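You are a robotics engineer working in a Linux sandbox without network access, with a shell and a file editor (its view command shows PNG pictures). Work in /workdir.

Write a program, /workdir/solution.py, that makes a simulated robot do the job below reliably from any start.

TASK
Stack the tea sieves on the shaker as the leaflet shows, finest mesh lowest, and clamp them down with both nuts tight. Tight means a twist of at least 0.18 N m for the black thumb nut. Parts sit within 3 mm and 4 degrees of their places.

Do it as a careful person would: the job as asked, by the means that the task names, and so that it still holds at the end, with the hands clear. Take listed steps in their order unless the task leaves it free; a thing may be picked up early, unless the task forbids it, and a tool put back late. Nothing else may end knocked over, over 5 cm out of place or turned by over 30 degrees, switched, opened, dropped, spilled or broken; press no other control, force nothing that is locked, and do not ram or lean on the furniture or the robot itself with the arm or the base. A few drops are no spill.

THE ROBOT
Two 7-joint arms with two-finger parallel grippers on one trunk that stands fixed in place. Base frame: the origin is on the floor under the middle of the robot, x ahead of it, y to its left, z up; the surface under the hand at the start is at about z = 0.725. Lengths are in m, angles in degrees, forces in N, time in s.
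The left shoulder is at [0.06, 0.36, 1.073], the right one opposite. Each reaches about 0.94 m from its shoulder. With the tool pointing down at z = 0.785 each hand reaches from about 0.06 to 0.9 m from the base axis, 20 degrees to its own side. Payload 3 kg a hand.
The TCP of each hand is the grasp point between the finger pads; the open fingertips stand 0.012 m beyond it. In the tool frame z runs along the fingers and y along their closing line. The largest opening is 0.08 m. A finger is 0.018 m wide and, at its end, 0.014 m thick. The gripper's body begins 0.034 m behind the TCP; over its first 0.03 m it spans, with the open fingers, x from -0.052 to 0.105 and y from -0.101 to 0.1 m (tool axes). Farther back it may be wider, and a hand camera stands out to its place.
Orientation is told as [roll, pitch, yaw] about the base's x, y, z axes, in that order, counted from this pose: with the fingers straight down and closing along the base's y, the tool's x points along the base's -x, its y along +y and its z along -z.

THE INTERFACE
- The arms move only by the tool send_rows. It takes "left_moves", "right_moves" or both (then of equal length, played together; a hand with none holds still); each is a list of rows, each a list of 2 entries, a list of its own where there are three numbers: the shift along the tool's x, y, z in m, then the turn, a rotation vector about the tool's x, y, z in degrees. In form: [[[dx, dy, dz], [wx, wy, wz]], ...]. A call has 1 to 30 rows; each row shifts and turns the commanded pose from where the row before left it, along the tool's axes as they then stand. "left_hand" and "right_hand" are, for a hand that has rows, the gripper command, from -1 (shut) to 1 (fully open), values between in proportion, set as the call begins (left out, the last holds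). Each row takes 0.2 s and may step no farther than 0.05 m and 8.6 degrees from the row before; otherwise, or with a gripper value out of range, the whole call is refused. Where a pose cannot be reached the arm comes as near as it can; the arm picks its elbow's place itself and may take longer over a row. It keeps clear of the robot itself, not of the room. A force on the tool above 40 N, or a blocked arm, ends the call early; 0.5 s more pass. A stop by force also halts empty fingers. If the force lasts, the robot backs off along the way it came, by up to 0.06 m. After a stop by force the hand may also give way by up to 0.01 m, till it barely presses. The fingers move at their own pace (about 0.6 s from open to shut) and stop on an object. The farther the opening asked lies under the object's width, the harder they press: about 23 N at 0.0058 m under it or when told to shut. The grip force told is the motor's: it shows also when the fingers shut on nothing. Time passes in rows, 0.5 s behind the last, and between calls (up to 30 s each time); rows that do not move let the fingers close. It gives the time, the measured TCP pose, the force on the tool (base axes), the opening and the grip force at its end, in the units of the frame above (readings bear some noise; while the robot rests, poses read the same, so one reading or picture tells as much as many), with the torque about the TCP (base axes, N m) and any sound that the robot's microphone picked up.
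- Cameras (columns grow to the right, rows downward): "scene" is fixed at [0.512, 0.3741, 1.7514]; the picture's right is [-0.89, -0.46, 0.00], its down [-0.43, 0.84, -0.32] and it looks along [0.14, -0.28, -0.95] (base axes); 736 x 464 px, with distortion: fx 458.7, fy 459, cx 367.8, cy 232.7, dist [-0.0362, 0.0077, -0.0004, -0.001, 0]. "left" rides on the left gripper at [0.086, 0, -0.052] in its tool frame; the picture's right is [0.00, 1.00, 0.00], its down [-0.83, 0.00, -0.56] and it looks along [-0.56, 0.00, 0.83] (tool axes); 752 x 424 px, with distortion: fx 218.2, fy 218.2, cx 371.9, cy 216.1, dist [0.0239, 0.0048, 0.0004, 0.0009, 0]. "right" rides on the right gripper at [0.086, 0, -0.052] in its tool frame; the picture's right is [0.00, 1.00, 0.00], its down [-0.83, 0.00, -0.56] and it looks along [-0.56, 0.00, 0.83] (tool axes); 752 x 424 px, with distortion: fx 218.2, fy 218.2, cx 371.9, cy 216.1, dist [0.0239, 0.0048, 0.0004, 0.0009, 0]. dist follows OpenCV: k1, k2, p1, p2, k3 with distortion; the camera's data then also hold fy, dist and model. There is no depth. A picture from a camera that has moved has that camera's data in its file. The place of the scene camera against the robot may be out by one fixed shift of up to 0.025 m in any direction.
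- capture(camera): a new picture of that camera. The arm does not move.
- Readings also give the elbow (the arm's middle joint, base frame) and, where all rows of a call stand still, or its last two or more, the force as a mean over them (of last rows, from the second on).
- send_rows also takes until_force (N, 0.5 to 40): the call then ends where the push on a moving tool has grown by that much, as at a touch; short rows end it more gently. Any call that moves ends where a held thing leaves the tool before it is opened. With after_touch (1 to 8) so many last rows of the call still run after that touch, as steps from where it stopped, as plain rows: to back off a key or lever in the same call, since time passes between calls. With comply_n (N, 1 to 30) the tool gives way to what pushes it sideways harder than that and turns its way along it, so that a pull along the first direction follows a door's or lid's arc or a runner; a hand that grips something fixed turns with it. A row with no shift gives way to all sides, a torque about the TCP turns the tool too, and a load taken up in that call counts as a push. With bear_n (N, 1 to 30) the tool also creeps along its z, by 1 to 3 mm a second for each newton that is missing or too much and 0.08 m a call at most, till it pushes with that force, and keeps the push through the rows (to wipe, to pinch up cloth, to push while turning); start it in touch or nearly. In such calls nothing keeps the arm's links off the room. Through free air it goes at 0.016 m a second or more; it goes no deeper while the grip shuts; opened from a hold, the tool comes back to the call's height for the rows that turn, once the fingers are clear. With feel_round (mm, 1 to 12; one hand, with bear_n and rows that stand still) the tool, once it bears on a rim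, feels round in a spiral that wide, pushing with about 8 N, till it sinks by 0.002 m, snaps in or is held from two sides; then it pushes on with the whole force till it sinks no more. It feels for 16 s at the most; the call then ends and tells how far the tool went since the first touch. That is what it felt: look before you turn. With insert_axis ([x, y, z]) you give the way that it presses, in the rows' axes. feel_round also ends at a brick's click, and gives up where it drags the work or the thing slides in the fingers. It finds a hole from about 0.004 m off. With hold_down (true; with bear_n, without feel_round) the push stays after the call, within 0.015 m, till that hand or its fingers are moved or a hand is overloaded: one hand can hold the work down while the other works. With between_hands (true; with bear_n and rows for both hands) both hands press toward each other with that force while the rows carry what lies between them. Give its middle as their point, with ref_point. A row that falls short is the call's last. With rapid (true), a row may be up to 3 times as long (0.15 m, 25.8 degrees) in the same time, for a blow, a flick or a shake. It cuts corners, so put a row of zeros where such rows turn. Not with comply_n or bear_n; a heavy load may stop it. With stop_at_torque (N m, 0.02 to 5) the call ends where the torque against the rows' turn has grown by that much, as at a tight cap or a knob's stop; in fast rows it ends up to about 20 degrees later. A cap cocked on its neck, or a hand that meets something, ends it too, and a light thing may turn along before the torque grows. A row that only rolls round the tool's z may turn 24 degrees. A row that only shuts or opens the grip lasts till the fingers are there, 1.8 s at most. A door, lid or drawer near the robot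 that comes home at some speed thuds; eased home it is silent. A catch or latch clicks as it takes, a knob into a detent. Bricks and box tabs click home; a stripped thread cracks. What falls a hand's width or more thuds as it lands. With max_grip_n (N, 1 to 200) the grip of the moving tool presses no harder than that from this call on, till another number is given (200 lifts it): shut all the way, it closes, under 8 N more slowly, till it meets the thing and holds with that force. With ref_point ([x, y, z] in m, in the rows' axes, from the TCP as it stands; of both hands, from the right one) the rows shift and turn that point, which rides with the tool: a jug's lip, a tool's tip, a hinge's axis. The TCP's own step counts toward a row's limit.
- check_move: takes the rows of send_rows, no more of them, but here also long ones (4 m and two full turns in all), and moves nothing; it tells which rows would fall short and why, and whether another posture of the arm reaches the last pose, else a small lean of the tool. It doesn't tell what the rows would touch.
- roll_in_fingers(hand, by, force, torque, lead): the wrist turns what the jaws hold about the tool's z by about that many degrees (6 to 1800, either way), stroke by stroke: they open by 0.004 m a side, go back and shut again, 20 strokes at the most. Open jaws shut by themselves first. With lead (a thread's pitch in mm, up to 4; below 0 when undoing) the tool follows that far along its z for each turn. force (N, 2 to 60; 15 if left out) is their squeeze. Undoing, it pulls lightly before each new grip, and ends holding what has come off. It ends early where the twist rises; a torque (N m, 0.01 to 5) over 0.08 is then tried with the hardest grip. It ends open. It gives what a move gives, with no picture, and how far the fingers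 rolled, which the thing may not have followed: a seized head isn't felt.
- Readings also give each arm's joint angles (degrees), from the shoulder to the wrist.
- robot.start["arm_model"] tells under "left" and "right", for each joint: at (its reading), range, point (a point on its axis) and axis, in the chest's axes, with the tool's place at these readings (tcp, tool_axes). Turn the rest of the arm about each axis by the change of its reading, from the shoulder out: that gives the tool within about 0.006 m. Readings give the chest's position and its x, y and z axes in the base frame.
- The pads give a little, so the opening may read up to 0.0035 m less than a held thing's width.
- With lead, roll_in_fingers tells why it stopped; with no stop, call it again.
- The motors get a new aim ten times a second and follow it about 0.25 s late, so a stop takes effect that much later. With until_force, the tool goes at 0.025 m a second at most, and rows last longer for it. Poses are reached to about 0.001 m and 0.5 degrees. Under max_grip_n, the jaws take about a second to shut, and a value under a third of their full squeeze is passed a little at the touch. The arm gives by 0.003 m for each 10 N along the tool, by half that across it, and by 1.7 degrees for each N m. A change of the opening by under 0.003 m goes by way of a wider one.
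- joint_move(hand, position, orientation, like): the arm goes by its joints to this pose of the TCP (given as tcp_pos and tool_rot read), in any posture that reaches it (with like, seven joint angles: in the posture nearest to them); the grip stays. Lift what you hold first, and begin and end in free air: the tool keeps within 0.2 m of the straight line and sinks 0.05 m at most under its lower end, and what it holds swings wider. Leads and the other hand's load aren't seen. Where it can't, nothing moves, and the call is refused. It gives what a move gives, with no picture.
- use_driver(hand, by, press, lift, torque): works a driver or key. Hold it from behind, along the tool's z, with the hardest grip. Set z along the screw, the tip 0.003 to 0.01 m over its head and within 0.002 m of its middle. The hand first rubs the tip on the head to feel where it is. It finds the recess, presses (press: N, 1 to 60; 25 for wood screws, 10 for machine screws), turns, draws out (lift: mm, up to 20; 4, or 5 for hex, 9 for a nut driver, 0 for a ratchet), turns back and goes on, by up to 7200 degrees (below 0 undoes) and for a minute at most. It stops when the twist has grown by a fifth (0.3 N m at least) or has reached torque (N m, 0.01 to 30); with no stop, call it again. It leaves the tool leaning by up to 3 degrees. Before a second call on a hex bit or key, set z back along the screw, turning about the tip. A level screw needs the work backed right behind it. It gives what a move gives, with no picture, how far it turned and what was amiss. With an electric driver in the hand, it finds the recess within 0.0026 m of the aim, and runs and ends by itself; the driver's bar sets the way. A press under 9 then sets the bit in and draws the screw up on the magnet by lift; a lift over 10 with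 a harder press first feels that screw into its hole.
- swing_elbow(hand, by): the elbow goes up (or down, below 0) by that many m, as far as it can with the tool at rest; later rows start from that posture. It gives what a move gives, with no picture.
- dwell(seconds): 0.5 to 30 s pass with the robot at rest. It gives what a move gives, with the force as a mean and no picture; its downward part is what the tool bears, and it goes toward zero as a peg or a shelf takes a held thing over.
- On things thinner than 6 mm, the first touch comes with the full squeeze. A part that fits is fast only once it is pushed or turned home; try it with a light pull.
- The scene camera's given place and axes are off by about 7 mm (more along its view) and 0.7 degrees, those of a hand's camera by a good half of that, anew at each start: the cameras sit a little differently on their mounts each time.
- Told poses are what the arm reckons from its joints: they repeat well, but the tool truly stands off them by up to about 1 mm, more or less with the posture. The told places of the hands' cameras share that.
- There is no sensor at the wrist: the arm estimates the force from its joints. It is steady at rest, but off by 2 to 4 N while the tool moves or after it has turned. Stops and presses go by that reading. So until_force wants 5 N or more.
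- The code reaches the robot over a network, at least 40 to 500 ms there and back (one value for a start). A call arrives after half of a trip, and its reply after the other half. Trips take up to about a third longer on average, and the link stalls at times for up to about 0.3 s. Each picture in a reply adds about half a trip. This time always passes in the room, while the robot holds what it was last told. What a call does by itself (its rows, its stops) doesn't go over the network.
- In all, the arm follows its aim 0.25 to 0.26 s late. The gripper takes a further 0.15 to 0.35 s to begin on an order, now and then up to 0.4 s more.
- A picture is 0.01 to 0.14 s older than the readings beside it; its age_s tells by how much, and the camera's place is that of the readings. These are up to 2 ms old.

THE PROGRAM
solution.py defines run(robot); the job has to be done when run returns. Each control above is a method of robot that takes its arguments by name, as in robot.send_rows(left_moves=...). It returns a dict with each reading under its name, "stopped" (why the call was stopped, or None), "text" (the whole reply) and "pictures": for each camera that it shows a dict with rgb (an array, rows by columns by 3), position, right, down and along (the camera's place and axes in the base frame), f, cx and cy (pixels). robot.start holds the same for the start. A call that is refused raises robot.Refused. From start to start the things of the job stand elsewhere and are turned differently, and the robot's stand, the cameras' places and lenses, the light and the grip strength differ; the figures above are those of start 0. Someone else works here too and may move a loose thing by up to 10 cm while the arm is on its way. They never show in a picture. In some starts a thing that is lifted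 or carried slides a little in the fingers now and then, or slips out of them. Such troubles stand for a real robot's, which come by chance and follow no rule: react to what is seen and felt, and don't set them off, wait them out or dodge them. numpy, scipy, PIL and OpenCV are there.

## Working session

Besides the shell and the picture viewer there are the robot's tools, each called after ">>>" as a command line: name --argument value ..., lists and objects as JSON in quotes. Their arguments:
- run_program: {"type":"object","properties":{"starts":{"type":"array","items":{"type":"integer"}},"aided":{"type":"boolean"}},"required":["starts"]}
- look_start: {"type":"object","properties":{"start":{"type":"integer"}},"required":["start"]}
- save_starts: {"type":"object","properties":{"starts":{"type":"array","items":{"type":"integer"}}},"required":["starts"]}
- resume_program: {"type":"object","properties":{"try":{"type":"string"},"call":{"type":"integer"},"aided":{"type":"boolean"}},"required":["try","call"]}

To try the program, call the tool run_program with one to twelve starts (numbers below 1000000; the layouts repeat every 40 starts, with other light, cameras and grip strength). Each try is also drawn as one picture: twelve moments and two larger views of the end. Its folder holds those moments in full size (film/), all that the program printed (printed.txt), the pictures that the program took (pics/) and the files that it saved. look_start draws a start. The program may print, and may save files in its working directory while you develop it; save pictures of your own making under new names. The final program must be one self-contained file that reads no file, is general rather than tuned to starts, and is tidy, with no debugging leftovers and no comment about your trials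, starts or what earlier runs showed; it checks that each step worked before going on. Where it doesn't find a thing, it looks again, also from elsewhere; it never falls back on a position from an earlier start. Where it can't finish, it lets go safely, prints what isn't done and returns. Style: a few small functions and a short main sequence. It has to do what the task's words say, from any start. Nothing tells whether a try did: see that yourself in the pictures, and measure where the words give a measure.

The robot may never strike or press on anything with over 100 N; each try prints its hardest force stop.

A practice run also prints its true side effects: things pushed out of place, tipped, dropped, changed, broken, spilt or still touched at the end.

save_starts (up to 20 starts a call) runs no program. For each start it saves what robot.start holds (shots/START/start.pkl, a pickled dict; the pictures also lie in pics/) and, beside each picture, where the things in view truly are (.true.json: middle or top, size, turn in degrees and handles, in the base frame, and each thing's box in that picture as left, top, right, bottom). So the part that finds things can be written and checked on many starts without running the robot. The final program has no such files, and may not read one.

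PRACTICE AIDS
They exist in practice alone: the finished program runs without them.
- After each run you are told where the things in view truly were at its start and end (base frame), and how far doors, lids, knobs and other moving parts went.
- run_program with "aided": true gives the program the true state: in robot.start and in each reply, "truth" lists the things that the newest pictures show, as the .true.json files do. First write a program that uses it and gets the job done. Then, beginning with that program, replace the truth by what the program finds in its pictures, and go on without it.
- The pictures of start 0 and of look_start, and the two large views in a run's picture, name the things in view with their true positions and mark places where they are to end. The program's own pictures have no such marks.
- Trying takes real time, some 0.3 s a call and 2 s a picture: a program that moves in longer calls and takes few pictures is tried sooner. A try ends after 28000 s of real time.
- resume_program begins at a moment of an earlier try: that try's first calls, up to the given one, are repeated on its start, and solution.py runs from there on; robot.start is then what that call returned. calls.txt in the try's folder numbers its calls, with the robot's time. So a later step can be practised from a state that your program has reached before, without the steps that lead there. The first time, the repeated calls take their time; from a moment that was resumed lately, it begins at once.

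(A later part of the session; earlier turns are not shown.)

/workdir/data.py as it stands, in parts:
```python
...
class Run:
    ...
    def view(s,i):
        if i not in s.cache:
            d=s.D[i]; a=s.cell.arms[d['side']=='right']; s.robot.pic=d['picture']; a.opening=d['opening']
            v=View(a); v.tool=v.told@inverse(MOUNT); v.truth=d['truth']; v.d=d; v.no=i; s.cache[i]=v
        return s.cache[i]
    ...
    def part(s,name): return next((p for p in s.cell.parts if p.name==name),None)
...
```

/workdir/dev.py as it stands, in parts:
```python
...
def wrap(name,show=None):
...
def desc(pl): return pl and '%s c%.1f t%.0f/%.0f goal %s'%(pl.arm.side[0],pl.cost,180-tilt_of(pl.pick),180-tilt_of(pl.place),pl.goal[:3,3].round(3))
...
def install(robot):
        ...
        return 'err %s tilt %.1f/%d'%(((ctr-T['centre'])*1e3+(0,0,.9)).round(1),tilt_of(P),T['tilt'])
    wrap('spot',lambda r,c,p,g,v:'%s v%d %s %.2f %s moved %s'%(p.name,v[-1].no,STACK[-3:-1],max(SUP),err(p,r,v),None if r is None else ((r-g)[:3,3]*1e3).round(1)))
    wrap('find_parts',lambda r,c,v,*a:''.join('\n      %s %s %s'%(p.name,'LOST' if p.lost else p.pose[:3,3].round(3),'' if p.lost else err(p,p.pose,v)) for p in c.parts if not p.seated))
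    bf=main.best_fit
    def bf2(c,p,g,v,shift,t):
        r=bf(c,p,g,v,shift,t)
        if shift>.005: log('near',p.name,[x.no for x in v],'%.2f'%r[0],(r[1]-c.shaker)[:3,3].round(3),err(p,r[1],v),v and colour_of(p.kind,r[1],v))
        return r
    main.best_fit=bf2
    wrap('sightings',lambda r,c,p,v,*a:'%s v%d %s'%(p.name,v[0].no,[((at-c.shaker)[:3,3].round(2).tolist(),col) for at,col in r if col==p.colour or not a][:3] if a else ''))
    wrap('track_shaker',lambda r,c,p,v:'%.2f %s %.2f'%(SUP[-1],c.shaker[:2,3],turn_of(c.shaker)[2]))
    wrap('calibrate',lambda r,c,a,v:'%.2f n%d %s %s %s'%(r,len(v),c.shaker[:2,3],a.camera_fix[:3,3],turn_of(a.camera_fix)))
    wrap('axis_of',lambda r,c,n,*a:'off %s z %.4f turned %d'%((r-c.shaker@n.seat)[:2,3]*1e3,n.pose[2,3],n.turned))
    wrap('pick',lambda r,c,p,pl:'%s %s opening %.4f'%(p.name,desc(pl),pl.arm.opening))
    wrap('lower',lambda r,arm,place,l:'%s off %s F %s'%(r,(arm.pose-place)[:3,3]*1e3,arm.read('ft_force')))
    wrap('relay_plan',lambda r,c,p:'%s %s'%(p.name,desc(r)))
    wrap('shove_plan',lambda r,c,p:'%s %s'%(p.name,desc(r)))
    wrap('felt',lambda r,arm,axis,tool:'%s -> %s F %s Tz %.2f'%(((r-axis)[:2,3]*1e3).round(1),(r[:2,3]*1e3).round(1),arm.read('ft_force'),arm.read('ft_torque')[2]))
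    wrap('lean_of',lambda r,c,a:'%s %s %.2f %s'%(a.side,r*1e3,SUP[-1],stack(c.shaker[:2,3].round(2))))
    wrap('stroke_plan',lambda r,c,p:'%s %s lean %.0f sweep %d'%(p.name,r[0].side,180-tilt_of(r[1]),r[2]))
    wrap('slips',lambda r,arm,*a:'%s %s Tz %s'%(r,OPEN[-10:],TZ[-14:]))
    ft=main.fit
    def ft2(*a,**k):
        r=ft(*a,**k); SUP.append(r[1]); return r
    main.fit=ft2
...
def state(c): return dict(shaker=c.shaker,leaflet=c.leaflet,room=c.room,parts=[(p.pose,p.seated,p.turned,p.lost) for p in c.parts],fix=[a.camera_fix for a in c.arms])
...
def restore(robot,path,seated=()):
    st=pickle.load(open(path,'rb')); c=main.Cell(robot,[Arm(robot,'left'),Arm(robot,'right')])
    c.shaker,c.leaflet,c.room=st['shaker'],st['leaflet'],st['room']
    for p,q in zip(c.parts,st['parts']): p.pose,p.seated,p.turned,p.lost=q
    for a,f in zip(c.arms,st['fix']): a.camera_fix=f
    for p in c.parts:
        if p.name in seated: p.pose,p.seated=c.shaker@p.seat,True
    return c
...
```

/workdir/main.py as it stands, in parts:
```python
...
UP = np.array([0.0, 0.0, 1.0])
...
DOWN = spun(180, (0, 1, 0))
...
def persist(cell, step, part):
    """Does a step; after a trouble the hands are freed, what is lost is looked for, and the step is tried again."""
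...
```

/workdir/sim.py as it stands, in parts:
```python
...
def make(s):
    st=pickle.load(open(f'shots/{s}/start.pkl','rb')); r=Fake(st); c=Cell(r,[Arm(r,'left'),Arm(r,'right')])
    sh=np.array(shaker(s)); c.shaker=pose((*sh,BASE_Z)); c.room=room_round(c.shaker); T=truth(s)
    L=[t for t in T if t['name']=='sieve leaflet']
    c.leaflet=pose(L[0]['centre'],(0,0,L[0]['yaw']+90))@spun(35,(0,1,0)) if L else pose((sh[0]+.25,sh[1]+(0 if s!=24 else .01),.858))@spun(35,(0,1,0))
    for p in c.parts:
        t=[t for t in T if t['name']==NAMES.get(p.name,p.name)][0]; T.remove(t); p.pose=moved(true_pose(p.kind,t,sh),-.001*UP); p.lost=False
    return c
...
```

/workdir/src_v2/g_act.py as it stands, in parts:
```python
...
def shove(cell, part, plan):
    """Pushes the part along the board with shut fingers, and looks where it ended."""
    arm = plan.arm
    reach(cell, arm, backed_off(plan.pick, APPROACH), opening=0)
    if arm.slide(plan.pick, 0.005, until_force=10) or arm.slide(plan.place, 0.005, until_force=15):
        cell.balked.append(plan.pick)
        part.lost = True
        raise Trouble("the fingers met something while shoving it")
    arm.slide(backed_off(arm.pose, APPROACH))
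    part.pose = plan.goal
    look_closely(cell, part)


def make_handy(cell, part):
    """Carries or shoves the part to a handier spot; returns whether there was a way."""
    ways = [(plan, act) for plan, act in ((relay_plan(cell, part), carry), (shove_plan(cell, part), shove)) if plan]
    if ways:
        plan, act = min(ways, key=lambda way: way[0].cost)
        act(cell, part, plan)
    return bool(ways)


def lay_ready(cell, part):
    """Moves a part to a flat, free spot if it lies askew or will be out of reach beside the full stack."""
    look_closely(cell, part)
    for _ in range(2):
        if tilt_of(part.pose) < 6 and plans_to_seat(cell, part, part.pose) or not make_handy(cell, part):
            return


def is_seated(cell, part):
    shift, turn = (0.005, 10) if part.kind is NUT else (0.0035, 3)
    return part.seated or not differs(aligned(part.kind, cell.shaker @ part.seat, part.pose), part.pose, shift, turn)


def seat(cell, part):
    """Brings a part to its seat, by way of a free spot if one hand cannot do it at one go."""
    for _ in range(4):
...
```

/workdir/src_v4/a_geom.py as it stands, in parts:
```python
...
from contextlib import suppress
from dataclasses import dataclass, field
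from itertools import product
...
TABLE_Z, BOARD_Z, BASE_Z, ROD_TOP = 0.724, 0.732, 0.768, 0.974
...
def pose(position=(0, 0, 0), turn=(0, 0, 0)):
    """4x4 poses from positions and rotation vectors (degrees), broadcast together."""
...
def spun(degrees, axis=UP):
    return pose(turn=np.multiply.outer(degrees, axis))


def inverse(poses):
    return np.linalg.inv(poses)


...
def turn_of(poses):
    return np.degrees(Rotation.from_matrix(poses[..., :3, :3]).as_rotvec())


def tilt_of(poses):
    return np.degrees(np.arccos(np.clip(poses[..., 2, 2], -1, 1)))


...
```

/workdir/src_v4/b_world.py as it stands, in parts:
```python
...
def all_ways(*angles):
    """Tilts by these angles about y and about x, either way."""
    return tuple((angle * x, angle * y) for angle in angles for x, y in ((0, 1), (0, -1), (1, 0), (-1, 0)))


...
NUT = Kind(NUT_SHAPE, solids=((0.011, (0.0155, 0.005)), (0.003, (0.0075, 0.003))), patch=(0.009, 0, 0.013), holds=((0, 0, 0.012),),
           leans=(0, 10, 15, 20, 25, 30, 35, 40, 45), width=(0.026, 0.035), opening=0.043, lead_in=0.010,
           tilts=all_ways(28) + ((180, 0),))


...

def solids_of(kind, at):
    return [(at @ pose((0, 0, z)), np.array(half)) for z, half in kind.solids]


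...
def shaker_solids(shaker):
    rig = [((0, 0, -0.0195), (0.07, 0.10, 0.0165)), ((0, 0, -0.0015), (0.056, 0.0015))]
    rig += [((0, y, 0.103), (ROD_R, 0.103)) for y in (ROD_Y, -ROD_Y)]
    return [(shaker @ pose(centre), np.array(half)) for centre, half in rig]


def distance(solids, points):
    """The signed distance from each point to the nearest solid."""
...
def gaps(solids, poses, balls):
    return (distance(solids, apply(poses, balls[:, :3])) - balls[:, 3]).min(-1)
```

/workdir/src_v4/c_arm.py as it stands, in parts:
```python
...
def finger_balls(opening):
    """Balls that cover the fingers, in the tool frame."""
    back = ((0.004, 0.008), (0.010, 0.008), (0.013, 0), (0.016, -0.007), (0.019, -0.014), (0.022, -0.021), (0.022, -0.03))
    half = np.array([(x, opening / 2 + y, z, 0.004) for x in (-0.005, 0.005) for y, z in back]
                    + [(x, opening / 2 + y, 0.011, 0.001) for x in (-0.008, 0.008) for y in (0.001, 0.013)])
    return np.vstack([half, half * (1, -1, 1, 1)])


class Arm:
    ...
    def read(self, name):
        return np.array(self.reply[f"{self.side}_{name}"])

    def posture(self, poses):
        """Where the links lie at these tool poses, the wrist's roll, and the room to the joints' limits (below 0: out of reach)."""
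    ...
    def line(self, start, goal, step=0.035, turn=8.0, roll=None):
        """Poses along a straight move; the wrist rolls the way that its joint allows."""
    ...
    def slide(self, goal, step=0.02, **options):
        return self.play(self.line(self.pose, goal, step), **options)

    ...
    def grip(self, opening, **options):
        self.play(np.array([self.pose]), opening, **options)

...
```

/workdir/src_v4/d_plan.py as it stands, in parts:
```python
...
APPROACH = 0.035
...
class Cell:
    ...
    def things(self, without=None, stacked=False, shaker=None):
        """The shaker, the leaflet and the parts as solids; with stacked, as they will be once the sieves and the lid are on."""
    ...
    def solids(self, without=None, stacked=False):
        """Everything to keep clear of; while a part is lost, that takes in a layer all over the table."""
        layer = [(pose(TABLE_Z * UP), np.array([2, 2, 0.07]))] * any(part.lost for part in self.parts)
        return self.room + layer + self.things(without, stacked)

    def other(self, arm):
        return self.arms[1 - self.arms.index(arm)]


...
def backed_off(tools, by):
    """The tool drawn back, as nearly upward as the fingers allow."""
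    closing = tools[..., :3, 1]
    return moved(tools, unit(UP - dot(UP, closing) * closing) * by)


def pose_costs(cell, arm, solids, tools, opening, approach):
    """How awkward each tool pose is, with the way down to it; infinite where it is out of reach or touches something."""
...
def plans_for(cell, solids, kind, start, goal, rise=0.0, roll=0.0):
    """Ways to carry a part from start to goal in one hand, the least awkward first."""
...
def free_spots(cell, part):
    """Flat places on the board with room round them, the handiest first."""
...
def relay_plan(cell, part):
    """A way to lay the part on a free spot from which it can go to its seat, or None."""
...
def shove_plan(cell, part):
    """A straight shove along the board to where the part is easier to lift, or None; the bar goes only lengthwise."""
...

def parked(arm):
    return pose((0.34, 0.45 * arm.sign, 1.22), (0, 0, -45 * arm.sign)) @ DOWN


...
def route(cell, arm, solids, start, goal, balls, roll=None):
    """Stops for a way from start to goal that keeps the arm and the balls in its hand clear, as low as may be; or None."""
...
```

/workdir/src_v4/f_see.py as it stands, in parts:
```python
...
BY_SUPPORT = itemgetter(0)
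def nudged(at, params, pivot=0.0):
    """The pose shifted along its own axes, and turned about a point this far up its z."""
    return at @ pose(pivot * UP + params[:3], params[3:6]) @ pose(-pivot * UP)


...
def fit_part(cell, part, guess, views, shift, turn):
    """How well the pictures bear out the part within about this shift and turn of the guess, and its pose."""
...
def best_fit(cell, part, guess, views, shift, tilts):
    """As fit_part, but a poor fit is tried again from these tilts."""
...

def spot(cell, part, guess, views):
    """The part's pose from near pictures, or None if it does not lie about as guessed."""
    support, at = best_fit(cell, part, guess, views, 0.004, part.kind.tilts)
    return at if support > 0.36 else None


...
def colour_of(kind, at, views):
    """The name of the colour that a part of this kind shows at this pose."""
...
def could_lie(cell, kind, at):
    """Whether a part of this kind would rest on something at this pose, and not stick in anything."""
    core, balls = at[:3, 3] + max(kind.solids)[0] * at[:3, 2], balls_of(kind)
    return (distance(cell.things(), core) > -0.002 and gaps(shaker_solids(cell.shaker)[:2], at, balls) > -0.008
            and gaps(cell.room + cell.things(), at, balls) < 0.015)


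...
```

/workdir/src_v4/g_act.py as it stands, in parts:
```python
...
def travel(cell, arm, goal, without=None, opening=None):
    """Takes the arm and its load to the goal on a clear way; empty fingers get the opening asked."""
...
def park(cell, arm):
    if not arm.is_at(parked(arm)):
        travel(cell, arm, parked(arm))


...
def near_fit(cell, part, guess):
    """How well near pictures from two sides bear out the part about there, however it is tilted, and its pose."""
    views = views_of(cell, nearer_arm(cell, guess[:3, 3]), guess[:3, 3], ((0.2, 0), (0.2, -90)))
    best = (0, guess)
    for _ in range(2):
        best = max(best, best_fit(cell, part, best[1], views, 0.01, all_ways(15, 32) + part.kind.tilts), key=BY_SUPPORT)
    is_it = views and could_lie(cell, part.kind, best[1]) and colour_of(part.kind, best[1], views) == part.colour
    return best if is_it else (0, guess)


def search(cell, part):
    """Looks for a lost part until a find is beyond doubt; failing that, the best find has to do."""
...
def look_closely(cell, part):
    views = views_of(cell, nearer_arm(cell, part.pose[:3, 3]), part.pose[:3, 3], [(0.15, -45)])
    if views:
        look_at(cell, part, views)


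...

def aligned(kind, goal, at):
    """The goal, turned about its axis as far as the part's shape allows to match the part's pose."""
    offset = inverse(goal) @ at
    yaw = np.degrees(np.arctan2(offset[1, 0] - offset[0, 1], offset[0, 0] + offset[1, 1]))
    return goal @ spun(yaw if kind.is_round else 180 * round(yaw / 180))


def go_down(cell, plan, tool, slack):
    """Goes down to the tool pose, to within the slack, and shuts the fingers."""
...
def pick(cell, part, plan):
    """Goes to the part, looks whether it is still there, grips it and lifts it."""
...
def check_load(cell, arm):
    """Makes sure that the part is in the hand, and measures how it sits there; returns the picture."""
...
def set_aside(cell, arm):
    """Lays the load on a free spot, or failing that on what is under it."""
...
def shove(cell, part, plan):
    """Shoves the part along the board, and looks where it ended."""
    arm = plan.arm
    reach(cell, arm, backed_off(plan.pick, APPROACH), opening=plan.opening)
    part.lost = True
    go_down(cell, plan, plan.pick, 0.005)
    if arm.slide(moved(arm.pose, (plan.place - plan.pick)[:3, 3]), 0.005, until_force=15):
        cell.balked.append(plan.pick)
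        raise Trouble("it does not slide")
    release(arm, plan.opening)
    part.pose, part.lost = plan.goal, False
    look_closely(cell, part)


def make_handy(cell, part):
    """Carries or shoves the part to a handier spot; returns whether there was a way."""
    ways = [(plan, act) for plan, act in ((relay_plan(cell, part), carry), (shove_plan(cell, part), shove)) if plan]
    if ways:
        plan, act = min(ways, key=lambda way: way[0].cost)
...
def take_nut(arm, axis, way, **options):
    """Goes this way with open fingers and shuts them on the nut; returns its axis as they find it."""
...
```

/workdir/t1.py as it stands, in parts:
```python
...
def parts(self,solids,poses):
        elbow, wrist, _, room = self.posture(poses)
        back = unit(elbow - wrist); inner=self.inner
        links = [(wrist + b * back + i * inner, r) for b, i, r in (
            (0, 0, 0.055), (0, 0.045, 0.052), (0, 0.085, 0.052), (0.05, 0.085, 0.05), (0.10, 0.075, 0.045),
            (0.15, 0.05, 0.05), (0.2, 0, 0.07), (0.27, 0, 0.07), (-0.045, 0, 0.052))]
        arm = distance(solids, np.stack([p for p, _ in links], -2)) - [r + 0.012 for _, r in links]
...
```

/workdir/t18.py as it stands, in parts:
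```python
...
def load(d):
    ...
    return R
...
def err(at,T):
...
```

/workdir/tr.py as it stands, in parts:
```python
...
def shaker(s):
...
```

```bash
cd /workdir; for s in 161 168 171; do echo == $s; grep -v "elbow\|TXT" runs/035_start$s/log.txt | sed 's/ cpu.*//' | grep -n "INJECT\|near\|== \|!!" | tail -22 | cut -c1-170; done
```

```text
== 161
185:[630 t1102 r1582] near left nut [133, 134] 0.63 [ 0.018  0.429 -0.029] err [-0.7 -0.5 -0.9] tilt 179.4/180 black
186:[630 t1102 r1583] near left nut [133, 134] 0.66 [ 0.018  0.429 -0.029] err [-0.7 -0.5 -0.9] tilt 179.4/180 black
189:[630 t1102 r1585] !! no hand can take it to its place | left off [ 0.5  0.4 -0.4] rot [0.3 0.  0.2] F [ 0.8  1.3 -0.7] op 0.0120 room 0.137 None [-15.7  23.2  13.5 12
191:[646 t1137 r1625] near left nut [138, 139] 0.62 [ 0.018  0.429 -0.029] err [-0.6 -0.4 -1. ] tilt 179.3/180 black
192:[646 t1137 r1625] near left nut [138, 139] 0.66 [ 0.018  0.429 -0.029] err [-0.5 -0.4 -1. ] tilt 179.3/180 black
195:[646 t1137 r1627] !! no hand can take it to its place | left off [ 0.2 -0.5  0.1] rot [0.2 0.2 0. ] F [0.3 1.1 0.9] op 0.0120 room 0.138 None [ -9.3  22.9   7.3 125.2
197:[662 t1172 r1669] near left nut [143, 144] 0.62 [ 0.018  0.429 -0.029] err [-0.7 -0.3 -0.6] tilt 178.9/180 black
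198:[662 t1172 r1669] near left nut [143, 144] 0.65 [ 0.018  0.429 -0.029] err [-0.7 -0.3 -0.7] tilt 179.1/180 black
201:[662 t1172 r1672] !! no hand can take it to its place | left off [-0.5 -0.3  0.2] rot [0.5 0.1 0.4] F [ 1.2  1.  -0.7] op 0.0120 room 0.138 None [ -2.7  22.6   0.9 12
203:[679 t1208 r1706] near left nut [148, 149] 0.62 [ 0.018  0.429 -0.029] err [-0.5 -0.7 -1.4] tilt 179.1/180 black
204:[679 t1208 r1706] near left nut [148, 149] 0.65 [ 0.018  0.429 -0.029] err [-0.5 -0.7 -1.4] tilt 179.2/180 black
207:[679 t1208 r1708] !! no hand can take it to its place | left off [ 0.8 -0.1 -0.7] rot [ 0.  -0.1  0.2] F [-0.8  1.1 -2.1] op 0.0120 room 0.138 None [  5.5  22.9  -7.1
209:[696 t1244 r1740] near left nut [153, 154] 0.62 [ 0.018  0.429 -0.029] err [-0.5 -0.6 -1.3] tilt 179.2/180 black
210:[696 t1244 r1740] near left nut [153, 154] 0.65 [ 0.018  0.429 -0.029] err [-0.5 -0.6 -1.2] tilt 179.3/180 black
213:[696 t1244 r1742] !! no hand can take it to its place | left off [ 0.1  0.1 -0.2] rot [0.3 0.3 0.1] F [0.6 1.3 0. ] op 0.0120 room 0.137 None [  1.8  22.8  -3.4 125.2
215:[713 t1280 r1777] near left nut [158, 159] 0.62 [ 0.018  0.429 -0.029] err [-0.7 -0.5 -1. ] tilt 179.3/180 black
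216:[713 t1280 r1777] near left nut [158, 159] 0.65 [ 0.018  0.429 -0.029] err [-0.7 -0.5 -0.9] tilt 179.2/180 black
219:[713 t1280 r1779] !! no hand can take it to its place | left off [ 0.1 -0.3  0.6] rot [ 0.1 -0.1 -0. ] F [-0.3  1.4 -0.4] op 0.0120 room 0.138 None [ -4.5  22.4   2.6
221:[729 t1314 r1811] near left nut [163, 164] 0.62 [ 0.018  0.429 -0.029] err [-0.5 -0.4 -0.7] tilt 179.1/180 black
222:[729 t1314 r1811] near left nut [163, 164] 0.65 [ 0.018  0.429 -0.029] err [-0.5 -0.4 -0.7] tilt 178.9/180 black
225:[729 t1314 r1813] !! no hand can take it to its place | left off [ 0.4  0.1 -0.5] rot [-0.2 -0.1 -0.2] F [ 0.3  1.4 -1.2] op 0.0120 room 0.137 None [  1.8  22.7  -3.6
226:[730 t1319 r1816] !! gave up on the left nut | left off [-0.2 -0.2 -0.1] rot [ 0.1 -0.  -0.1] F [ 0.8  2.4 -2.3] op 0.0120 room 0.148 None [  1.9  19.6  -3.7 125.6   
== 168
147:[442 t657 r974] near clamp bar [94, 95] 0.72 [-0.191  0.032 -0.036] err [-0.7 -0.  -0.2] tilt 0.9/0 steel
148:[442 t657 r974] near clamp bar [94, 95] 0.72 [-0.191  0.032 -0.036] err [-0.7 -0.  -0.1] tilt 1.4/0 steel
157:[462 t680 r1014] == seat left nut
161:[474 t701 r1040] INJECT left nut rel [-0.009  0.169  0.07 ]
162:[476 t703 r1043] !! injected drop | left off [-0.4  0.1 -0.4] rot [ 0.   0.1 -0.5] F [-0.9  0.7 -0.2] op 0.0000 room 0.143 None [ 11.7  25.5  10.8 110.5   7.4  33.  -
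164:[493 t732 r1077] near left nut [105, 106] 0.69 [-0.039  0.166 -0.036] err [ 1.6 -0.7  0.3] tilt 1.3/0 black
165:[493 t732 r1077] near left nut [105, 106] 0.69 [-0.039  0.166 -0.036] err [ 1.6 -0.7  0.4] tilt 1.3/0 black
174:[513 t757 r1123] == seat right nut
176:[519 t770 r1137] !! it is not where it was | right off [ 0.1 -0.2  0. ] rot [-0.  0. -0.] F [-0.4  1.4  0.4] op 0.0425 room 0.147 None [ 23.1  37.5   5.9 110.2  -6.3 
178:[536 t798 r1176] near right nut [115, 116] 0.72 [-0.162 -0.014 -0.035] err [-0.5 -0.4  0.4] tilt 3.3/0 black
179:[536 t798 r1176] near right nut [115, 116] 0.72 [-0.162 -0.014 -0.036] err [-0.4 -0.3  0.4] tilt 4.0/0 black
183:[547 t811 r1196] INJECT right nut rel [-0.091 -0.042  0.143]
184:[549 t814 r1199] !! injected drop | right off [ 0.  -0.3  0. ] rot [-0. -0.  0.] F [-0.6  0.2 -2.1] op 0.0000 room 0.082 None [ 27.6  30.   -9.5  86.2   4.7  64.6 -14
186:[568 t842 r1236] near right nut [122, 123] 0.63 [-0.112 -0.045 -0.04 ] err [-0.5 -0.2 -4.5] tilt 4.8/180 black
187:[568 t842 r1236] near right nut [122, 123] 0.63 [-0.112 -0.045 -0.04 ] err [-0.5 -0.1 -4.5] tilt 4.9/180 black
189:[572 t847 r1242] !! it lies otherwise than was thought | right off [-0.3  0.3 -0.3] rot [ 0.  -0.   0.2] F [-1.  0.  0.] op 0.0430 room 0.111 None [ 28.6  38.6  -4.8 
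197:[599 t906 r1324] !! it lies otherwise than was thought | right off [-0.1  0.   0. ] rot [0.1 0.1 0. ] F [-0.6 -0.8  2.1] op 0.0432 room 0.117 None [ -2.9  38.   15.4 
199:[603 t910 r1330] !! it lies otherwise than was thought | right off [-0. -0. -0.] rot [ 0.1  0.  -0. ] F [1.2 0.  2.2] op 0.0432 room 0.105 None [ -4.3  39.   16.4 113
212:[641 t980 r1447] !! it does not sit right | right off [ 0.2 -0.2 -0. ] rot [-0.1  0.1 -0.2] F [ 0.8  0.8 -1. ] op 0.0000 room 0.154 None [ 19.   36.9  -5.4 106.3   5.
225:[679 t1048 r1548] !! it does not sit right | right off [ 0.  -0.   0.5] rot [-0.1 -0.2  0.2] F [ 0.6  0.5 -0.6] op 0.0000 room 0.152 None [ 17.9  36.9  -4.4 106.1   4
238:[717 t1116 r1649] !! it does not sit right | right off [-0.2 -0.8  0.3] rot [-0.1  0.2 -0.3] F [ 0.7 -1.4  0.3] op 0.0000 room 0.150 None [ 18.2  37.3  -5.1 105.4   4
239:[719 t1119 r1651] !! gave up on the right nut | right off [-0.2  0.3 -0.6] rot [-0.1  0.1 -0. ] F [ 0.2 -0.6  0. ] op 0.0120 room 0.152 None [ 18.3  34.5  -5.2 105.9 
== 171
185:[662 t1195 r1614] near right nut [125, 126] 0.26 [ 0.017 -0.003  0.182] err [ 23.3 -80.6 -17.3] tilt 55.0/0 steel
186:[662 t1195 r1615] near right nut [125, 126] 0.29 [ 0.026 -0.004  0.193] err [ 34.1 -80.9  -8.8] tilt 74.8/0 steel
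188:[682 t1236 r1660] near right nut [130, 131] 0.36 [-0.135 -0.058 -0.031] err [-3.3  0.4 -2.8] tilt 27.0/90 black
189:[682 t1236 r1661] near right nut [130, 131] 0.39 [-0.135 -0.058 -0.031] err [-3.3  0.4 -2.6] tilt 27.0/90 black
194:[733 t1342 r1757] near right nut [] 0.00 [ 0.241 -0.534  0.005] [ 0.941  -0.5447  0.7735] tilt 5.4 []
195:[733 t1342 r1757] near right nut [] 0.00 [ 0.241 -0.534  0.005] [ 0.941  -0.5447  0.7735] tilt 5.4 []
196:[741 t1357 r1769] near right nut [144, 145] 0.41 [ 0.203 -0.047 -0.008] err [ 197.3 -125.8 -207.5] tilt 54.8/0 black
197:[741 t1357 r1770] near right nut [144, 145] 0.44 [ 0.204 -0.047 -0.008] err [ 197.3 -125.8 -207.4] tilt 55.2/0 black
199:[756 t1384 r1795] near right nut [] 0.00 [ 0.197 -0.045 -0.02 ] [ 0.897  -0.0563  0.7477] tilt 0.8 []
200:[756 t1384 r1795] near right nut [] 0.00 [ 0.197 -0.045 -0.02 ] [ 0.897  -0.0563  0.7477] tilt 0.8 []
201:[766 t1404 r1813] near right nut [149, 150] 0.31 [-0.133 -0.059 -0.035] err [-0.9  0.1 -7.3] tilt 26.5/90 black
202:[766 t1404 r1814] near right nut [149, 150] 0.34 [-0.133 -0.059 -0.035] err [-0.9  0.1 -7.2] tilt 26.5/90 black
206:[782 t1432 r1850] !! no hand can take it to its place | right off [-0.1  0.3 -0.1] rot [-0.1 -0.2 -0.1] F [ 0.  -0.6 -0.5] op 0.0428 room 0.032 None [-126.3  -52.7  1
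208:[810 t1491 r1918] near right nut [157, 158] 0.30 [-0.132 -0.059 -0.037] err [-0.6  0.1 -8.4] tilt 25.9/90 black
209:[810 t1491 r1919] near right nut [157, 158] 0.32 [-0.132 -0.059 -0.036] err [-0.7  0.2 -8.4] tilt 26.4/90 black
211:[830 t1532 r1968] near right nut [162, 163] 0.34 [-0.135 -0.058 -0.031] err [-3.   0.6 -3.2] tilt 26.7/90 black
212:[830 t1532 r1969] near right nut [162, 163] 0.38 [-0.135 -0.058 -0.031] err [-3.1  0.6 -3.1] tilt 26.7/90 black
213:[830 t1532 r1969] near right nut [] 0.00 [ 0.198 -0.044 -0.021] [ 0.8979 -0.0552  0.7471] tilt 16.1 []
214:[830 t1532 r1969] near right nut [] 0.00 [ 0.198 -0.044 -0.021] [ 0.8979 -0.0552  0.7471] tilt 16.1 []
220:[904 t1687 r2130] near right nut [179, 180] 0.26 [-0.139 -0.058 -0.027] err [-9.6  0.6  2.1] tilt 11.1/90 black
221:[904 t1687 r2131] near right nut [179, 180] 0.29 [-0.136 -0.058 -0.03 ] err [-3.7  0.6 -2.4] tilt 32.1/90 black
223:[920 t1716 r2165] !! the right nut is not in sight | right off [-0.1  0.2  0.2] rot [0.  0.1 0.1] F [0.2 0.7 0.4] op 0.0428 room 0.032 None [-126.5  -52.7  139.2   66
```

```bash
cd /workdir; python3 - <<'EOF'
import re
def sub(f,a,b):
    s=open(f).read(); assert s.count(a)==1,(f,a,s.count(a)); open(f,'w').write(s.replace(a,b))
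sub('src/a_geom.py','from dataclasses import dataclass, field','from dataclasses import dataclass, field, replace')
sub('src/b_world.py','''           tilts=all_ways(28) + ((180, 0),))
''','''           tilts=all_ways(28))
NUT_BACK, OVER = replace(NUT, holds=((0, 0, 0.0085),), leans=(0, 10, 20)), pose((0, 0, 0.016), (180, 0, 0))
ON_EDGE = tuple(90 * spun(np.arange(0, 360, 45))[:, :2, 0])
''')
sub('src/f_see.py','''def spot(cell, part, guess, views):''','''def fallen_fit(cell, part, guess, views):
    """As fit_part, however the part is tilted. An upturned nut fits upright nearly as well, but not the other way round."""
    best = (0, guess)
    for tilts in (part.kind.tilts + ON_EDGE * (part.kind is NUT), part.kind.tilts):
        best = max(best, best_fit(cell, part, best[1], views, 0.01, all_ways(15, 32) + tilts), key=BY_SUPPORT)
    if part.kind is NUT:
        support, at = fit_part(cell, part, nudged(best[1], (0, 0, 0, 180, 0, 0), NUT.solids[0][0]), views, 0.004, 10)
        best = max(best, (support + 0.04 * (tilt_of(at) > 150), at), key=BY_SUPPORT)
    return best


def spot(cell, part, guess, views):''')
sub('src/f_see.py','''    return (distance(cell.things(), core) > -0.002 and gaps(shaker_solids(cell.shaker)[:2], at, balls) > -0.008
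            and gaps(cell.room + cell.things(), at, balls) < 0.015)''','''    behind = [(cell.leaflet @ pose((0.05, 0, 0)), np.array([0.06, 0.21, 0.16]))]
    return (distance(cell.things() + behind, core) > -0.002 and gaps(shaker_solids(cell.shaker)[:2], at, balls) > -0.008
            and gaps(cell.room + cell.things(), at, balls) < 0.015)''')
sub('src/g_act.py','''    best = (0, guess)
    for _ in range(2):
        best = max(best, best_fit(cell, part, best[1], views, 0.01, all_ways(15, 32) + part.kind.tilts), key=BY_SUPPORT)
    is_it''','''    best = fallen_fit(cell, part, guess, views)
    is_it''')
EOF
./build.sh
cat > t20.py <<'EOF'
from t18 import *
def go(d):
    R=load(d); c=R.cell; out=[]; k=0
    L=open(d+'/log.txt').read()
    for m in re.finditer(r'near (\w+ nut) \[(\d+), (\d+)\] (\S+) \[(.*?)\]',L):
        name=m.group(1); n=(int(m.group(2)),int(m.group(3)))
        if out and out[-1][0]==n: continue
        k+=1
        if k>7: break
        R.state(n[0]); R.cache={k:v for k,v in R.cache.items() if k<10}; N=[R.view(i) for i in n]; N[0].arm.camera_fix=R.D[n[0]]['fix']; p=R.part(name)
        g=pose(c.shaker[:3,3]+np.array(m.group(5).split(),float)); 
        if g[2,3]<.76: g[2,3]=BOARD_Z-.002
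        t0=time.process_time(); s,at=fallen_fit(c,p,g,N); T=dev.things(N,name)
        t=min(T,key=lambda t:np.linalg.norm(at[:3,3]-t['centre'])) if T else None
        out.append((n,'%s %s %.2f (was %s) tilt %d true %s err %.1f lie %s %s %.0fs'%(d[-12:],n,s,m.group(4),tilt_of(at),t and t['tilt'],err(at,T) if T else -1,could_lie(c,NUT,at),colour_of(NUT,at,N),time.process_time()-t0)))
    return [o[1] for o in out]
if __name__=='__main__':
    ds=[d for a in sys.argv[1:] for d in sorted(glob.glob('/workdir/runs/'+a))]
    with Pool(2) as p:
        for o in p.imap(go,ds): print('\n'.join(o),flush=True)
EOF
timeout 550 python3 t20.py '035*' '034*'
```

```text
035_start161 (15, 16) 0.70 (was 0.70) tilt 2 true 0 err 1.3 lie True black 0s
035_start161 (133, 134) 0.69 (was 0.63) tilt 179 true 180 err 2.0 lie True black 3s
035_start161 (138, 139) 0.69 (was 0.62) tilt 179 true 180 err 2.0 lie True black 2s
035_start161 (143, 144) 0.69 (was 0.62) tilt 179 true 180 err 1.7 lie True black 3s
035_start161 (148, 149) 0.69 (was 0.62) tilt 179 true 180 err 2.5 lie True black 3s
035_start161 (153, 154) 0.69 (was 0.62) tilt 179 true 180 err 2.3 lie True black 3s
035_start161 (158, 159) 0.69 (was 0.62) tilt 179 true 180 err 2.0 lie True black 3s
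035_start164 (140, 141) 0.66 (was 0.67) tilt 1 true 0 err 1.6 lie True black 0s
035_start164 (151, 152) 0.72 (was 0.71) tilt 4 true 0 err 0.9 lie True black 0s
035_start168 (105, 106) 0.69 (was 0.69) tilt 1 true 0 err 1.8 lie True black 0s
035_start168 (115, 116) 0.72 (was 0.72) tilt 3 true 0 err 0.7 lie True black 0s
035_start168 (122, 123) 0.72 (was 0.63) tilt 179 true 180 err 0.8 lie True black 0s
035_start169 (109, 110) 0.74 (was 0.74) tilt 1 true 0 err 1.4 lie True black 0s
035_start169 (120, 121) 0.72 (was 0.72) tilt 0 true 0 err 1.3 lie True black 0s
035_start171 (108, 109) 0.74 (was 0.73) tilt 1 true 0 err 0.9 lie True black 0s
035_start171 (118, 119) 0.63 (was 0.66) tilt 55 true 90 err 300.7 lie True black 1s
035_start171 (123, 124) 0.54 (was 0.38) tilt 91 true 90 err 1.5 lie True black 3s
035_start171 (125, 126) 0.60 (was 0.26) tilt 107 true 0 err 84.4 lie False steel 2s
035_start171 (130, 131) 0.57 (was 0.36) tilt 91 true 90 err 1.5 lie True black 3s
035_start171 (144, 145) 0.46 (was 0.41) tilt 21 true 0 err 308.5 lie False steel 3s
035_start171 (149, 150) 0.53 (was 0.31) tilt 91 true 90 err 1.5 lie True black 3s
035_start174 (117, 118) 0.72 (was 0.72) tilt 3 true 0 err 1.2 lie True black 0s
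035_start174 (124, 125) 0.71 (was 0.70) tilt 4 true 0 err 1.1 lie True black 0s
035_start174 (135, 136) 0.72 (was 0.71) tilt 1 true 0 err 0.8 lie True black 0s
034_start160 (131, 132) 0.70 (was 0.69) tilt 2 true 0 err 1.6 lie True black 0s
034_start160 (142, 143) 0.70 (was 0.70) tilt 3 true 0 err 2.0 lie True black 0s

034_start163 (150, 151) 0.64 (was 0.64) tilt 2 true 0 err 2.2 lie True black 0s
034_start163 (161, 162) 0.67 (was 0.67) tilt 0 true 0 err 2.2 lie True black 0s
```

```bash
cd /workdir; cat > t21.py <<'EOF'
from t18 import *
R=load('/workdir/runs/035_start171'); c=R.cell; n=(118,119)
R.state(n[0]); N=[R.view(i) for i in n]; N[0].arm.camera_fix=R.D[n[0]]['fix']; p=R.part('right nut')
for l in open(R.dir+'/log.txt'):
    if '[118, 119]' in l: print(l)
g=pose(c.shaker[:3,3]+(0.2,-0.047,0)); g[2,3]=BOARD_Z
s,at=fallen_fit(c,p,g,N); print(s,(inverse(c.leaflet)@at).round(3), (c.leaflet-c.shaker)[:3,3].round(3), turn_of(c.leaflet), [t for t in N[0].truth if 'leaf' in t['name']])
cv2.imwrite('v/a.png',np.hstack([v.picture['rgb'][:,:,::-1] for v in N]))
EOF
python3 t21.py
```

```text
[625 t1124 r1531] near right nut [118, 119] 0.66 [ 0.193 -0.052 -0.015] err [ 194.8 -130.2 -211. ] tilt 16.0/0 black

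[625 t1124 r1532] near right nut [118, 119] 0.52 [ 0.158 -0.067 -0.006] err [292.1  -7.6  19.3] tilt 52.4/90 black

0.6766528118450701 [[ 0.883  0.299 -0.363  0.001]
 [-0.395  0.891 -0.226  0.035]
 [ 0.255  0.343  0.904 -0.133]
 [ 0.     0.     0.     1.   ]] [ 0.277 -0.063  0.089] [-3.4419 34.8857 10.9162] [{'name': 'sieve leaflet', 'centre': [0.977, -0.066, 0.858], 'size': [0.42, 0.193, 0.265], 'yaw': -79.0, 'tilt': 0, 'foot_top_z': [0.725, 0.99]}]
```

View /workdir/v/a.png

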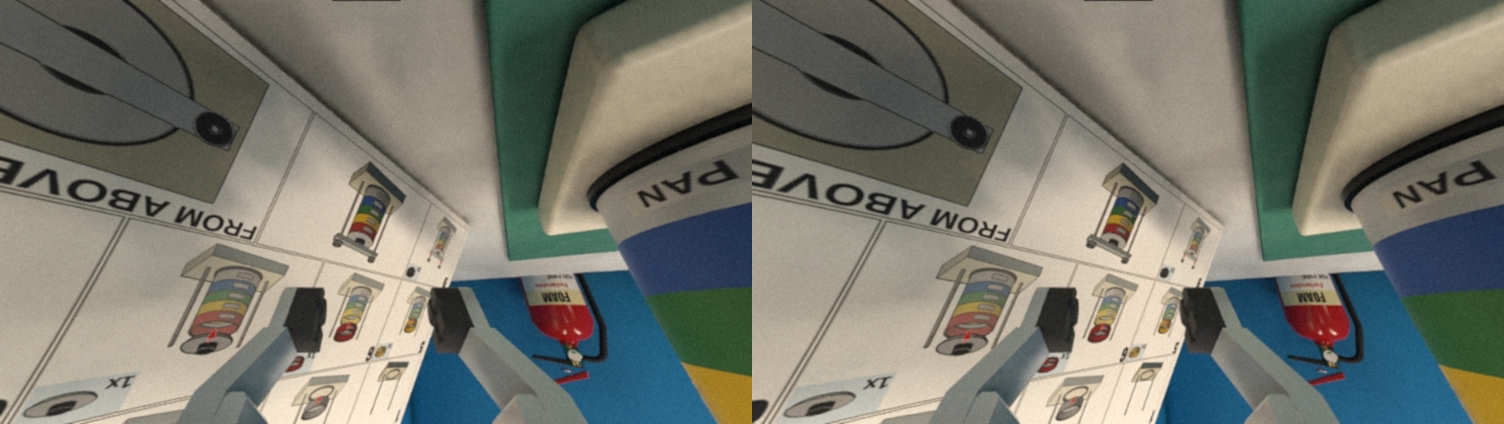

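```bash
cd /workdir; python3 - <<'EOF'
def sub(f,a,b):
    s=open(f).read(); assert s.count(a)==1,(f,a,s.count(a)); open(f,'w').write(s.replace(a,b))
sub('src/d_plan.py','''def parked(arm):''','''def turn_over_plan(cell, nut):
    """A way to lift an upturned nut by its back, or None."""
    base = nut.pose @ OVER
    return next(iter(plans_for(cell, cell.solids(nut), NUT_BACK, base, base)), None)


def meeting(cell, giver):
    """The poses of both tools, fingers crossed, at which the other hand takes the giver's nut by its face."""
    spots = pose([(cell.shaker[0, 3] - back, 0, z) for back in (0.2, 0.15) for z in (0.95, 1.03, 1.12)], (90 * giver.sign, 0, 0))
    nuts = (spots[:, None] @ spun(np.arange(0, 360, 15))).repeat(2, 0).reshape(-1, 2, 24, 4, 4)
    gives = nuts @ inverse(aligned(NUT, giver.in_hand, np.eye(4)))
    takes = nuts @ spun([[90], [-90]]) @ pose(0.017 * UP) @ DOWN
    costs = sum(pose_costs(cell, arm, cell.solids(giver.load), tools, NUT.opening, 0.01)
                for arm, tools in ((giver, gives), (cell.other(giver), takes)))
    best = np.unravel_index(costs.argmin(), costs.shape)
    return gives[best], takes[best]


def parked(arm):''')
sub('src/g_act.py','''def aligned(kind, goal, at):
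    """The goal, turned about its axis as far as the part's shape allows to match the part's pose."""
    offset = inverse(goal) @ at
    yaw = np.degrees(np.arctan2(offset[1, 0] - offset[0, 1], offset[0, 0] + offset[1, 1]))
    return goal @ spun(yaw if kind.is_round else 180 * round(yaw / 180))


''','')
sub('src/b_world.py','''def solids_of(kind, at):''','''def aligned(kind, goal, at):
    """The goal, turned about its axis as far as the part's shape allows to match the part's pose."""
    offset = inverse(goal) @ at
    yaw = np.degrees(np.arctan2(offset[1, 0] - offset[0, 1], offset[0, 0] + offset[1, 1]))
    return goal @ spun(yaw if kind.is_round else 180 * round(yaw / 180))


def solids_of(kind, at):''')
EOF
./build.sh
cat > t22.py <<'EOF'
from sim import *
np.set_printoptions(precision=2,suppress=True,linewidth=200)
rng=np.random.default_rng(0)
for s in range(0,40,2):
    c=make(s)
    for p in c.parts[:7]: p.pose=c.shaker@p.seat; p.seated=True
    nut=c.parts[7]; sp=free_spots(c,nut); nut.pose=sp[rng.integers(len(sp))]@OVER
    pl=turn_over_plan(c,nut)
    if not pl: print(s,'none',(nut.pose-c.shaker)[:2,3]); continue
    g=pl.arm; t=c.other(g); g.load=nut; g.in_hand=inverse(pl.pick)@nut.pose
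    G,T=meeting(c,g)
    r1=route(c,g,c.solids(nut),backed_off(pl.pick,APPROACH),G,finger_balls(.03)); r2=route(c,t,c.solids(nut),parked(t),T@pose((0,0,-.06)),finger_balls(.043))
    print(s,c.shaker[:2,3],g.side,'lean %d'%(180-tilt_of(pl.pick)),G[:3,3],'gx',G[:3,0],'tx',T[:3,0],'room %.3f %.3f roll %d %d'%(g.posture(G).room,t.posture(T).room,g.posture(G).roll,t.posture(T).roll),r1 and len(r1),r2 and len(r2))
EOF
python3 t22.py
```

```text
0 [0.8  0.04] right lean 0 [0.6  0.   0.95] gx [ 0.5  -0.    0.87] tx [-0.87 -0.    0.5 ] room 0.065 0.199 roll 66 -23 1 1
2 [0.75 0.04] left lean 0 [ 0.55 -0.    0.95] gx [-0.71 -0.    0.71] tx [0.71 0.   0.71] room 0.223 0.043 roll -12 77 1 1
4 [ 0.75 -0.06] right lean 0 [0.55 0.   0.95] gx [ 0.5  -0.    0.87] tx [-0.87 -0.    0.5 ] room 0.073 0.231 roll 62 -27 2 1
6 [0.6  0.04] right lean 0 [0.4  0.   0.95] gx [-0.87  0.   -0.5 ] tx [-0.5  -0.    0.87] room 0.112 0.103 roll -97 -7 1 1
8 [ 0.75 -0.06] left lean 0 [ 0.55 -0.    0.95] gx [-0.71  0.    0.71] tx [0.71 0.   0.71] room 0.223 0.043 roll -12 77 1 1
10 [ 0.7  -0.06] right lean 0 [0.5  0.   0.95] gx [0.5  0.   0.87] tx [-0.87 -0.    0.5 ] room 0.080 0.188 roll 58 -31 1 1
12 [ 0.5  -0.06] left lean 0 [ 0.35 -0.    0.95] gx [ 0.87 -0.    0.5 ] tx [-0.5   0.    0.87] room 0.040 0.062 roll 78 -11 2 1
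14 [ 0.8  -0.06] right lean 0 [0.6  0.   0.95] gx [0.5  0.   0.87] tx [-0.87 -0.    0.5 ] room 0.065 0.199 roll 66 -23 1 1
16 [0.7  0.04] left lean 0 [ 0.5  -0.    0.95] gx [-0.71 -0.    0.71] tx [0.71 0.   0.71] room 0.194 0.050 roll -16 73 1 1
18 [0.7  0.04] right lean 0 [0.5  0.   0.95] gx [ 0.5  -0.    0.87] tx [-0.87 -0.    0.5 ] room 0.080 0.188 roll 58 -31 1 1
20 [ 0.8  -0.06] right lean 0 [0.6  0.   0.95] gx [0.5  0.   0.87] tx [-0.87 -0.    0.5 ] room 0.065 0.199 roll 66 -23 2 1
22 [ 0.65 -0.01] left lean 0 [ 0.45 -0.    0.95] gx [-0.71 -0.    0.71] tx [0.71 0.   0.71] room 0.152 0.057 roll -19 70 1 1
24 [0.75 0.04] right lean 0 [0.55 0.   0.95] gx [ 0.5  -0.    0.87] tx [-0.87 -0.    0.5 ] room 0.073 0.231 roll 62 -27 1 1
26 [0.65 0.19] right lean 0 [0.45 0.   0.95] gx [ 0.5  -0.    0.87] tx [-0.87 -0.    0.5 ] room 0.087 0.145 roll 55 -34 1 1
28 [0.55 0.19] right lean 0 [0.35 0.   0.95] gx [0.5  0.   0.87] tx [-0.87 -0.    0.5 ] room 0.072 0.062 roll 48 -41 1 1
30 [0.55 0.19] right lean 0 [0.35 0.   0.95] gx [-0.97  0.   -0.26] tx [-0.26 -0.    0.97] room 0.072 0.062 roll -86 3 1 1
32 [ 0.55 -0.01] right lean 0 [0.35 0.   0.95] gx [ 0.5  -0.    0.87] tx [-0.87 -0.    0.5 ] room 0.072 0.062 roll 48 -41 1 1
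34 [0.75 0.04] right lean 0 [0.55 0.   0.95] gx [ 0.5  -0.    0.87] tx [-0.87 -0.    0.5 ] room 0.073 0.231 roll 62 -27 1 1
36 [0.8  0.04] right lean 0 [0.6  0.   0.95] gx [ 0.5  -0.    0.87] tx [-0.87 -0.    0.5 ] room 0.065 0.199 roll 66 -23 1 1
38 [ 0.55 -0.01] right lean 0 [0.35 0.   0.95] gx [0.5  0.   0.87] tx [-0.87 -0.    0.5 ] room 0.072 0.062 roll 48 -41 1 1
```

```bash
cd /workdir; python3 - <<'EOF'
import re
def sub(f,a,b):
    s=open(f).read(); assert s.count(a)==1,(f,a,s.count(a)); open(f,'w').write(s.replace(a,b))
s=open('src/d_plan.py').read(); i=s.index('def meeting('); j=s.index('def parked(')
open('src/d_plan.py','w').write(s[:i]+s[j:])
sub('src/g_act.py','''    part.pose, part.lost = plan.goal, False
    look_closely(cell, part)


def make_handy(cell, part):
    """Carries or shoves the part to a handier spot; returns whether there was a way."""
    ways = [(plan, act) for plan, act in ((relay_plan(cell, part), carry), (shove_plan(cell, part), shove)) if plan]
''','''    part.pose = plan.goal
    search(cell, part)


def turn_over(cell, nut, plan):
    """Lifts an upturned nut and passes it to the other hand, which takes it by its face and lays it down upright."""
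    giver, taker, back = plan.arm, cell.other(plan.arm), pose(-0.06 * UP)
    pick(cell, nut, plan)
    travel(cell, giver, pose((cell.shaker[0, 3] - 0.15, 0, 1.1), (-90 * giver.sign, 0, 0)) @ DOWN @ spun(35 * giver.sign), nut)
    check_load(cell, giver)
    tool = aligned(NUT, nut.pose, giver.pose) @ spun(90 * giver.sign) @ pose(0.017 * UP) @ DOWN
    travel(cell, taker, tool @ back, nut, NUT.opening)
    take_nut(taker, nut.pose, taker.line(taker.pose, tool, 0.005), until_force=10)
    giver.load, taker.load, taker.in_hand = None, nut, inverse(taker.pose) @ nut.pose
    giver.grip(NUT.opening)
    giver.slide(giver.pose @ back)
    park(cell, giver)
    check_load(cell, taker)
    set_aside(cell, taker)
    look_closely(cell, nut)


def make_handy(cell, part):
    """Turns the part over, or carries or shoves it to a handier spot; returns whether there was a way."""
    upturned = part.kind is NUT and tilt_of(part.pose) > 150
    lift = (turn_over_plan(cell, part), turn_over) if upturned else (relay_plan(cell, part), carry)
    ways = [(plan, act) for plan, act in (lift, (shove_plan(cell, part), shove)) if plan]
''')
sub('dev.py',"""    wrap('shove_plan',""","""    wrap('turn_over_plan',lambda r,c,p:'%s %s'%(p.name,desc(r)))
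    wrap('fallen_fit',lambda r,c,p,g,v:'%s %s %.2f %s %s'%(p.name,[x.no for x in v],r[0],(r[1]-c.shaker)[:3,3].round(3),err(p,r[1],v)))
    wrap('shove_plan',""")
sub('dev.py',"    main.best_fit=bf2\n","")
EOF
./build.sh
grep -n "" runs/035_start161/calls.txt | sed -n 608,616p | cut -c1-150;  grep -v "elbow\|TXT" runs/035_start161/log.txt | sed 's/ cpu.*//' | grep -A3 "INJECT left nut" | cut -c1-150; grep -v "elbow\|TXT" runs/035_start171/log.txt | sed 's/ cpu.*//' | grep -A3 "INJECT right nut" | cut -c1-150; ls runs/035_start171/state*; ls runs/035_start161 | head -30
```

```text
608:608 1062.5 s dwell
609:609 1062.8 s capture
610:610 1064.3 s send_rows
611:611 1066.3 s send_rows
612:612 1067.7 s send_rows
613:613 1069.1 s send_rows
614:614 1070.3 s send_rows
615:615 1073.5 s send_rows
616:616 1074.8 s dwell
[610 t1064 r1536] INJECT left nut rel [-0.024  0.418  0.009]
[612 t1068 r1540] !! injected drop | left off [ 0.   0.1 -0.1] rot [ 0. -0.  0.] F [ 0.2  2.3 -2.3] op 0.0000 room 0.135 None [  8.2  18.4   1.2 131. 
[623 t1085 r1565] sightings left nut v130 [([0.02, 0.43, -0.05], 'black')]
[630 t1102 r1582] near left nut [133, 134] 0.63 [ 0.018  0.429 -0.029] err [-0.7 -0.5 -0.9] tilt 179.4/180 black
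runs/035_start171/state_137.pkl
runs/035_start171/state_239.pkl
runs/035_start171/state_291.pkl
runs/035_start171/state_351.pkl
runs/035_start171/state_40.pkl
runs/035_start171/state_419.pkl
runs/035_start171/state_478.pkl
runs/035_start171/state_538.pkl
runs/035_start171/state_595.pkl
runs/035_start171/state_67.pkl
runs/035_start171/state_72.pkl
runs/035_start171/state_77.pkl
calls.txt
film
film.png
log.txt
pics
printed.txt
solution.py
state_101.pkl
state_178.pkl
state_267.pkl
state_339.pkl
state_400.pkl
state_43.pkl
state_453.pkl
state_538.pkl
state_596.pkl
state_72.pkl
state_75.pkl
v000.pkl
v001.pkl
v002.pkl
v003.pkl
v004.pkl
v005.pkl
v006.pkl
v007.pkl
v008.pkl
v009.pkl
v010.pkl
v011.pkl
```

```bash
cd /workdir; grep -v "elbow\|TXT" runs/035_start171/log.txt | sed 's/ cpu.*//' | grep -A10 "== seat right nut" | cut -c1-170
cat > solution.py <<'EOF'
import sys,glob; sys.path.insert(0,'/workdir')
import main, dev
from main import *
CASES={161:('035_start161/state_596',7),168:('035_start168/state_513',8),171:('035_start171/state_595',8)}
def run(robot):
    path,i=CASES[int(open('/workdir/case.txt').read())]
    r=dev.install(robot); c=dev.restore(r,'/workdir/runs/%s.pkl'%path); p=c.parts[i]; p.lost=True
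    try: main.persist(c,main.seat,p)
    finally:
        for a in c.arms: main.park(c,a)
EOF
echo 168 > case.txt
```

```text
[595 t1070 r1470] == seat right nut
[601 t1084 r1486] spot right nut v114 ['pick'] 0.15 None moved None
[601 t1084 r1486] !! it is not where it was | right off [-0.5  0.6 -0.1] rot [ 0.  -0.1  0.1] F [-0.8 -1.1 -1.5] op 0.0428 room 0.138 None [-112.4  -43.2  144.   112.5   
[613 t1103 r1509] sightings right nut v115 [([0.2, -0.05, -0.02], 'black'), ([-0.13, -0.06, -0.04], 'black')]
[625 t1124 r1531] near right nut [118, 119] 0.66 [ 0.193 -0.052 -0.015] err [ 194.8 -130.2 -211. ] tilt 16.0/0 black
[625 t1124 r1532] near right nut [118, 119] 0.52 [ 0.158 -0.067 -0.006] err [292.1  -7.6  19.3] tilt 52.4/90 black
[625 t1124 r1535] relay_plan right nut None
[625 t1124 r1535] shove_plan right nut None
[625 t1124 r1535] !! no hand can take it to its place | right off [-0.1 -0.5 -0.6] rot [ 0.   0.1 -0.3] F [ 0.6  0.  -0.8] op 0.0428 room 0.021 None [-151.1  -65.1  153.4
[643 t1156 r1570] sightings right nut v120 [([-0.14, -0.06, -0.03], 'black'), ([0.0, -0.0, 0.19], 'black'), ([0.2, -0.04, -0.02], 'black')]
[652 t1177 r1590] near right nut [123, 124] 0.38 [-0.135 -0.058 -0.03 ] err [-3.5  0.2 -2.4] tilt 28.7/90 black
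```

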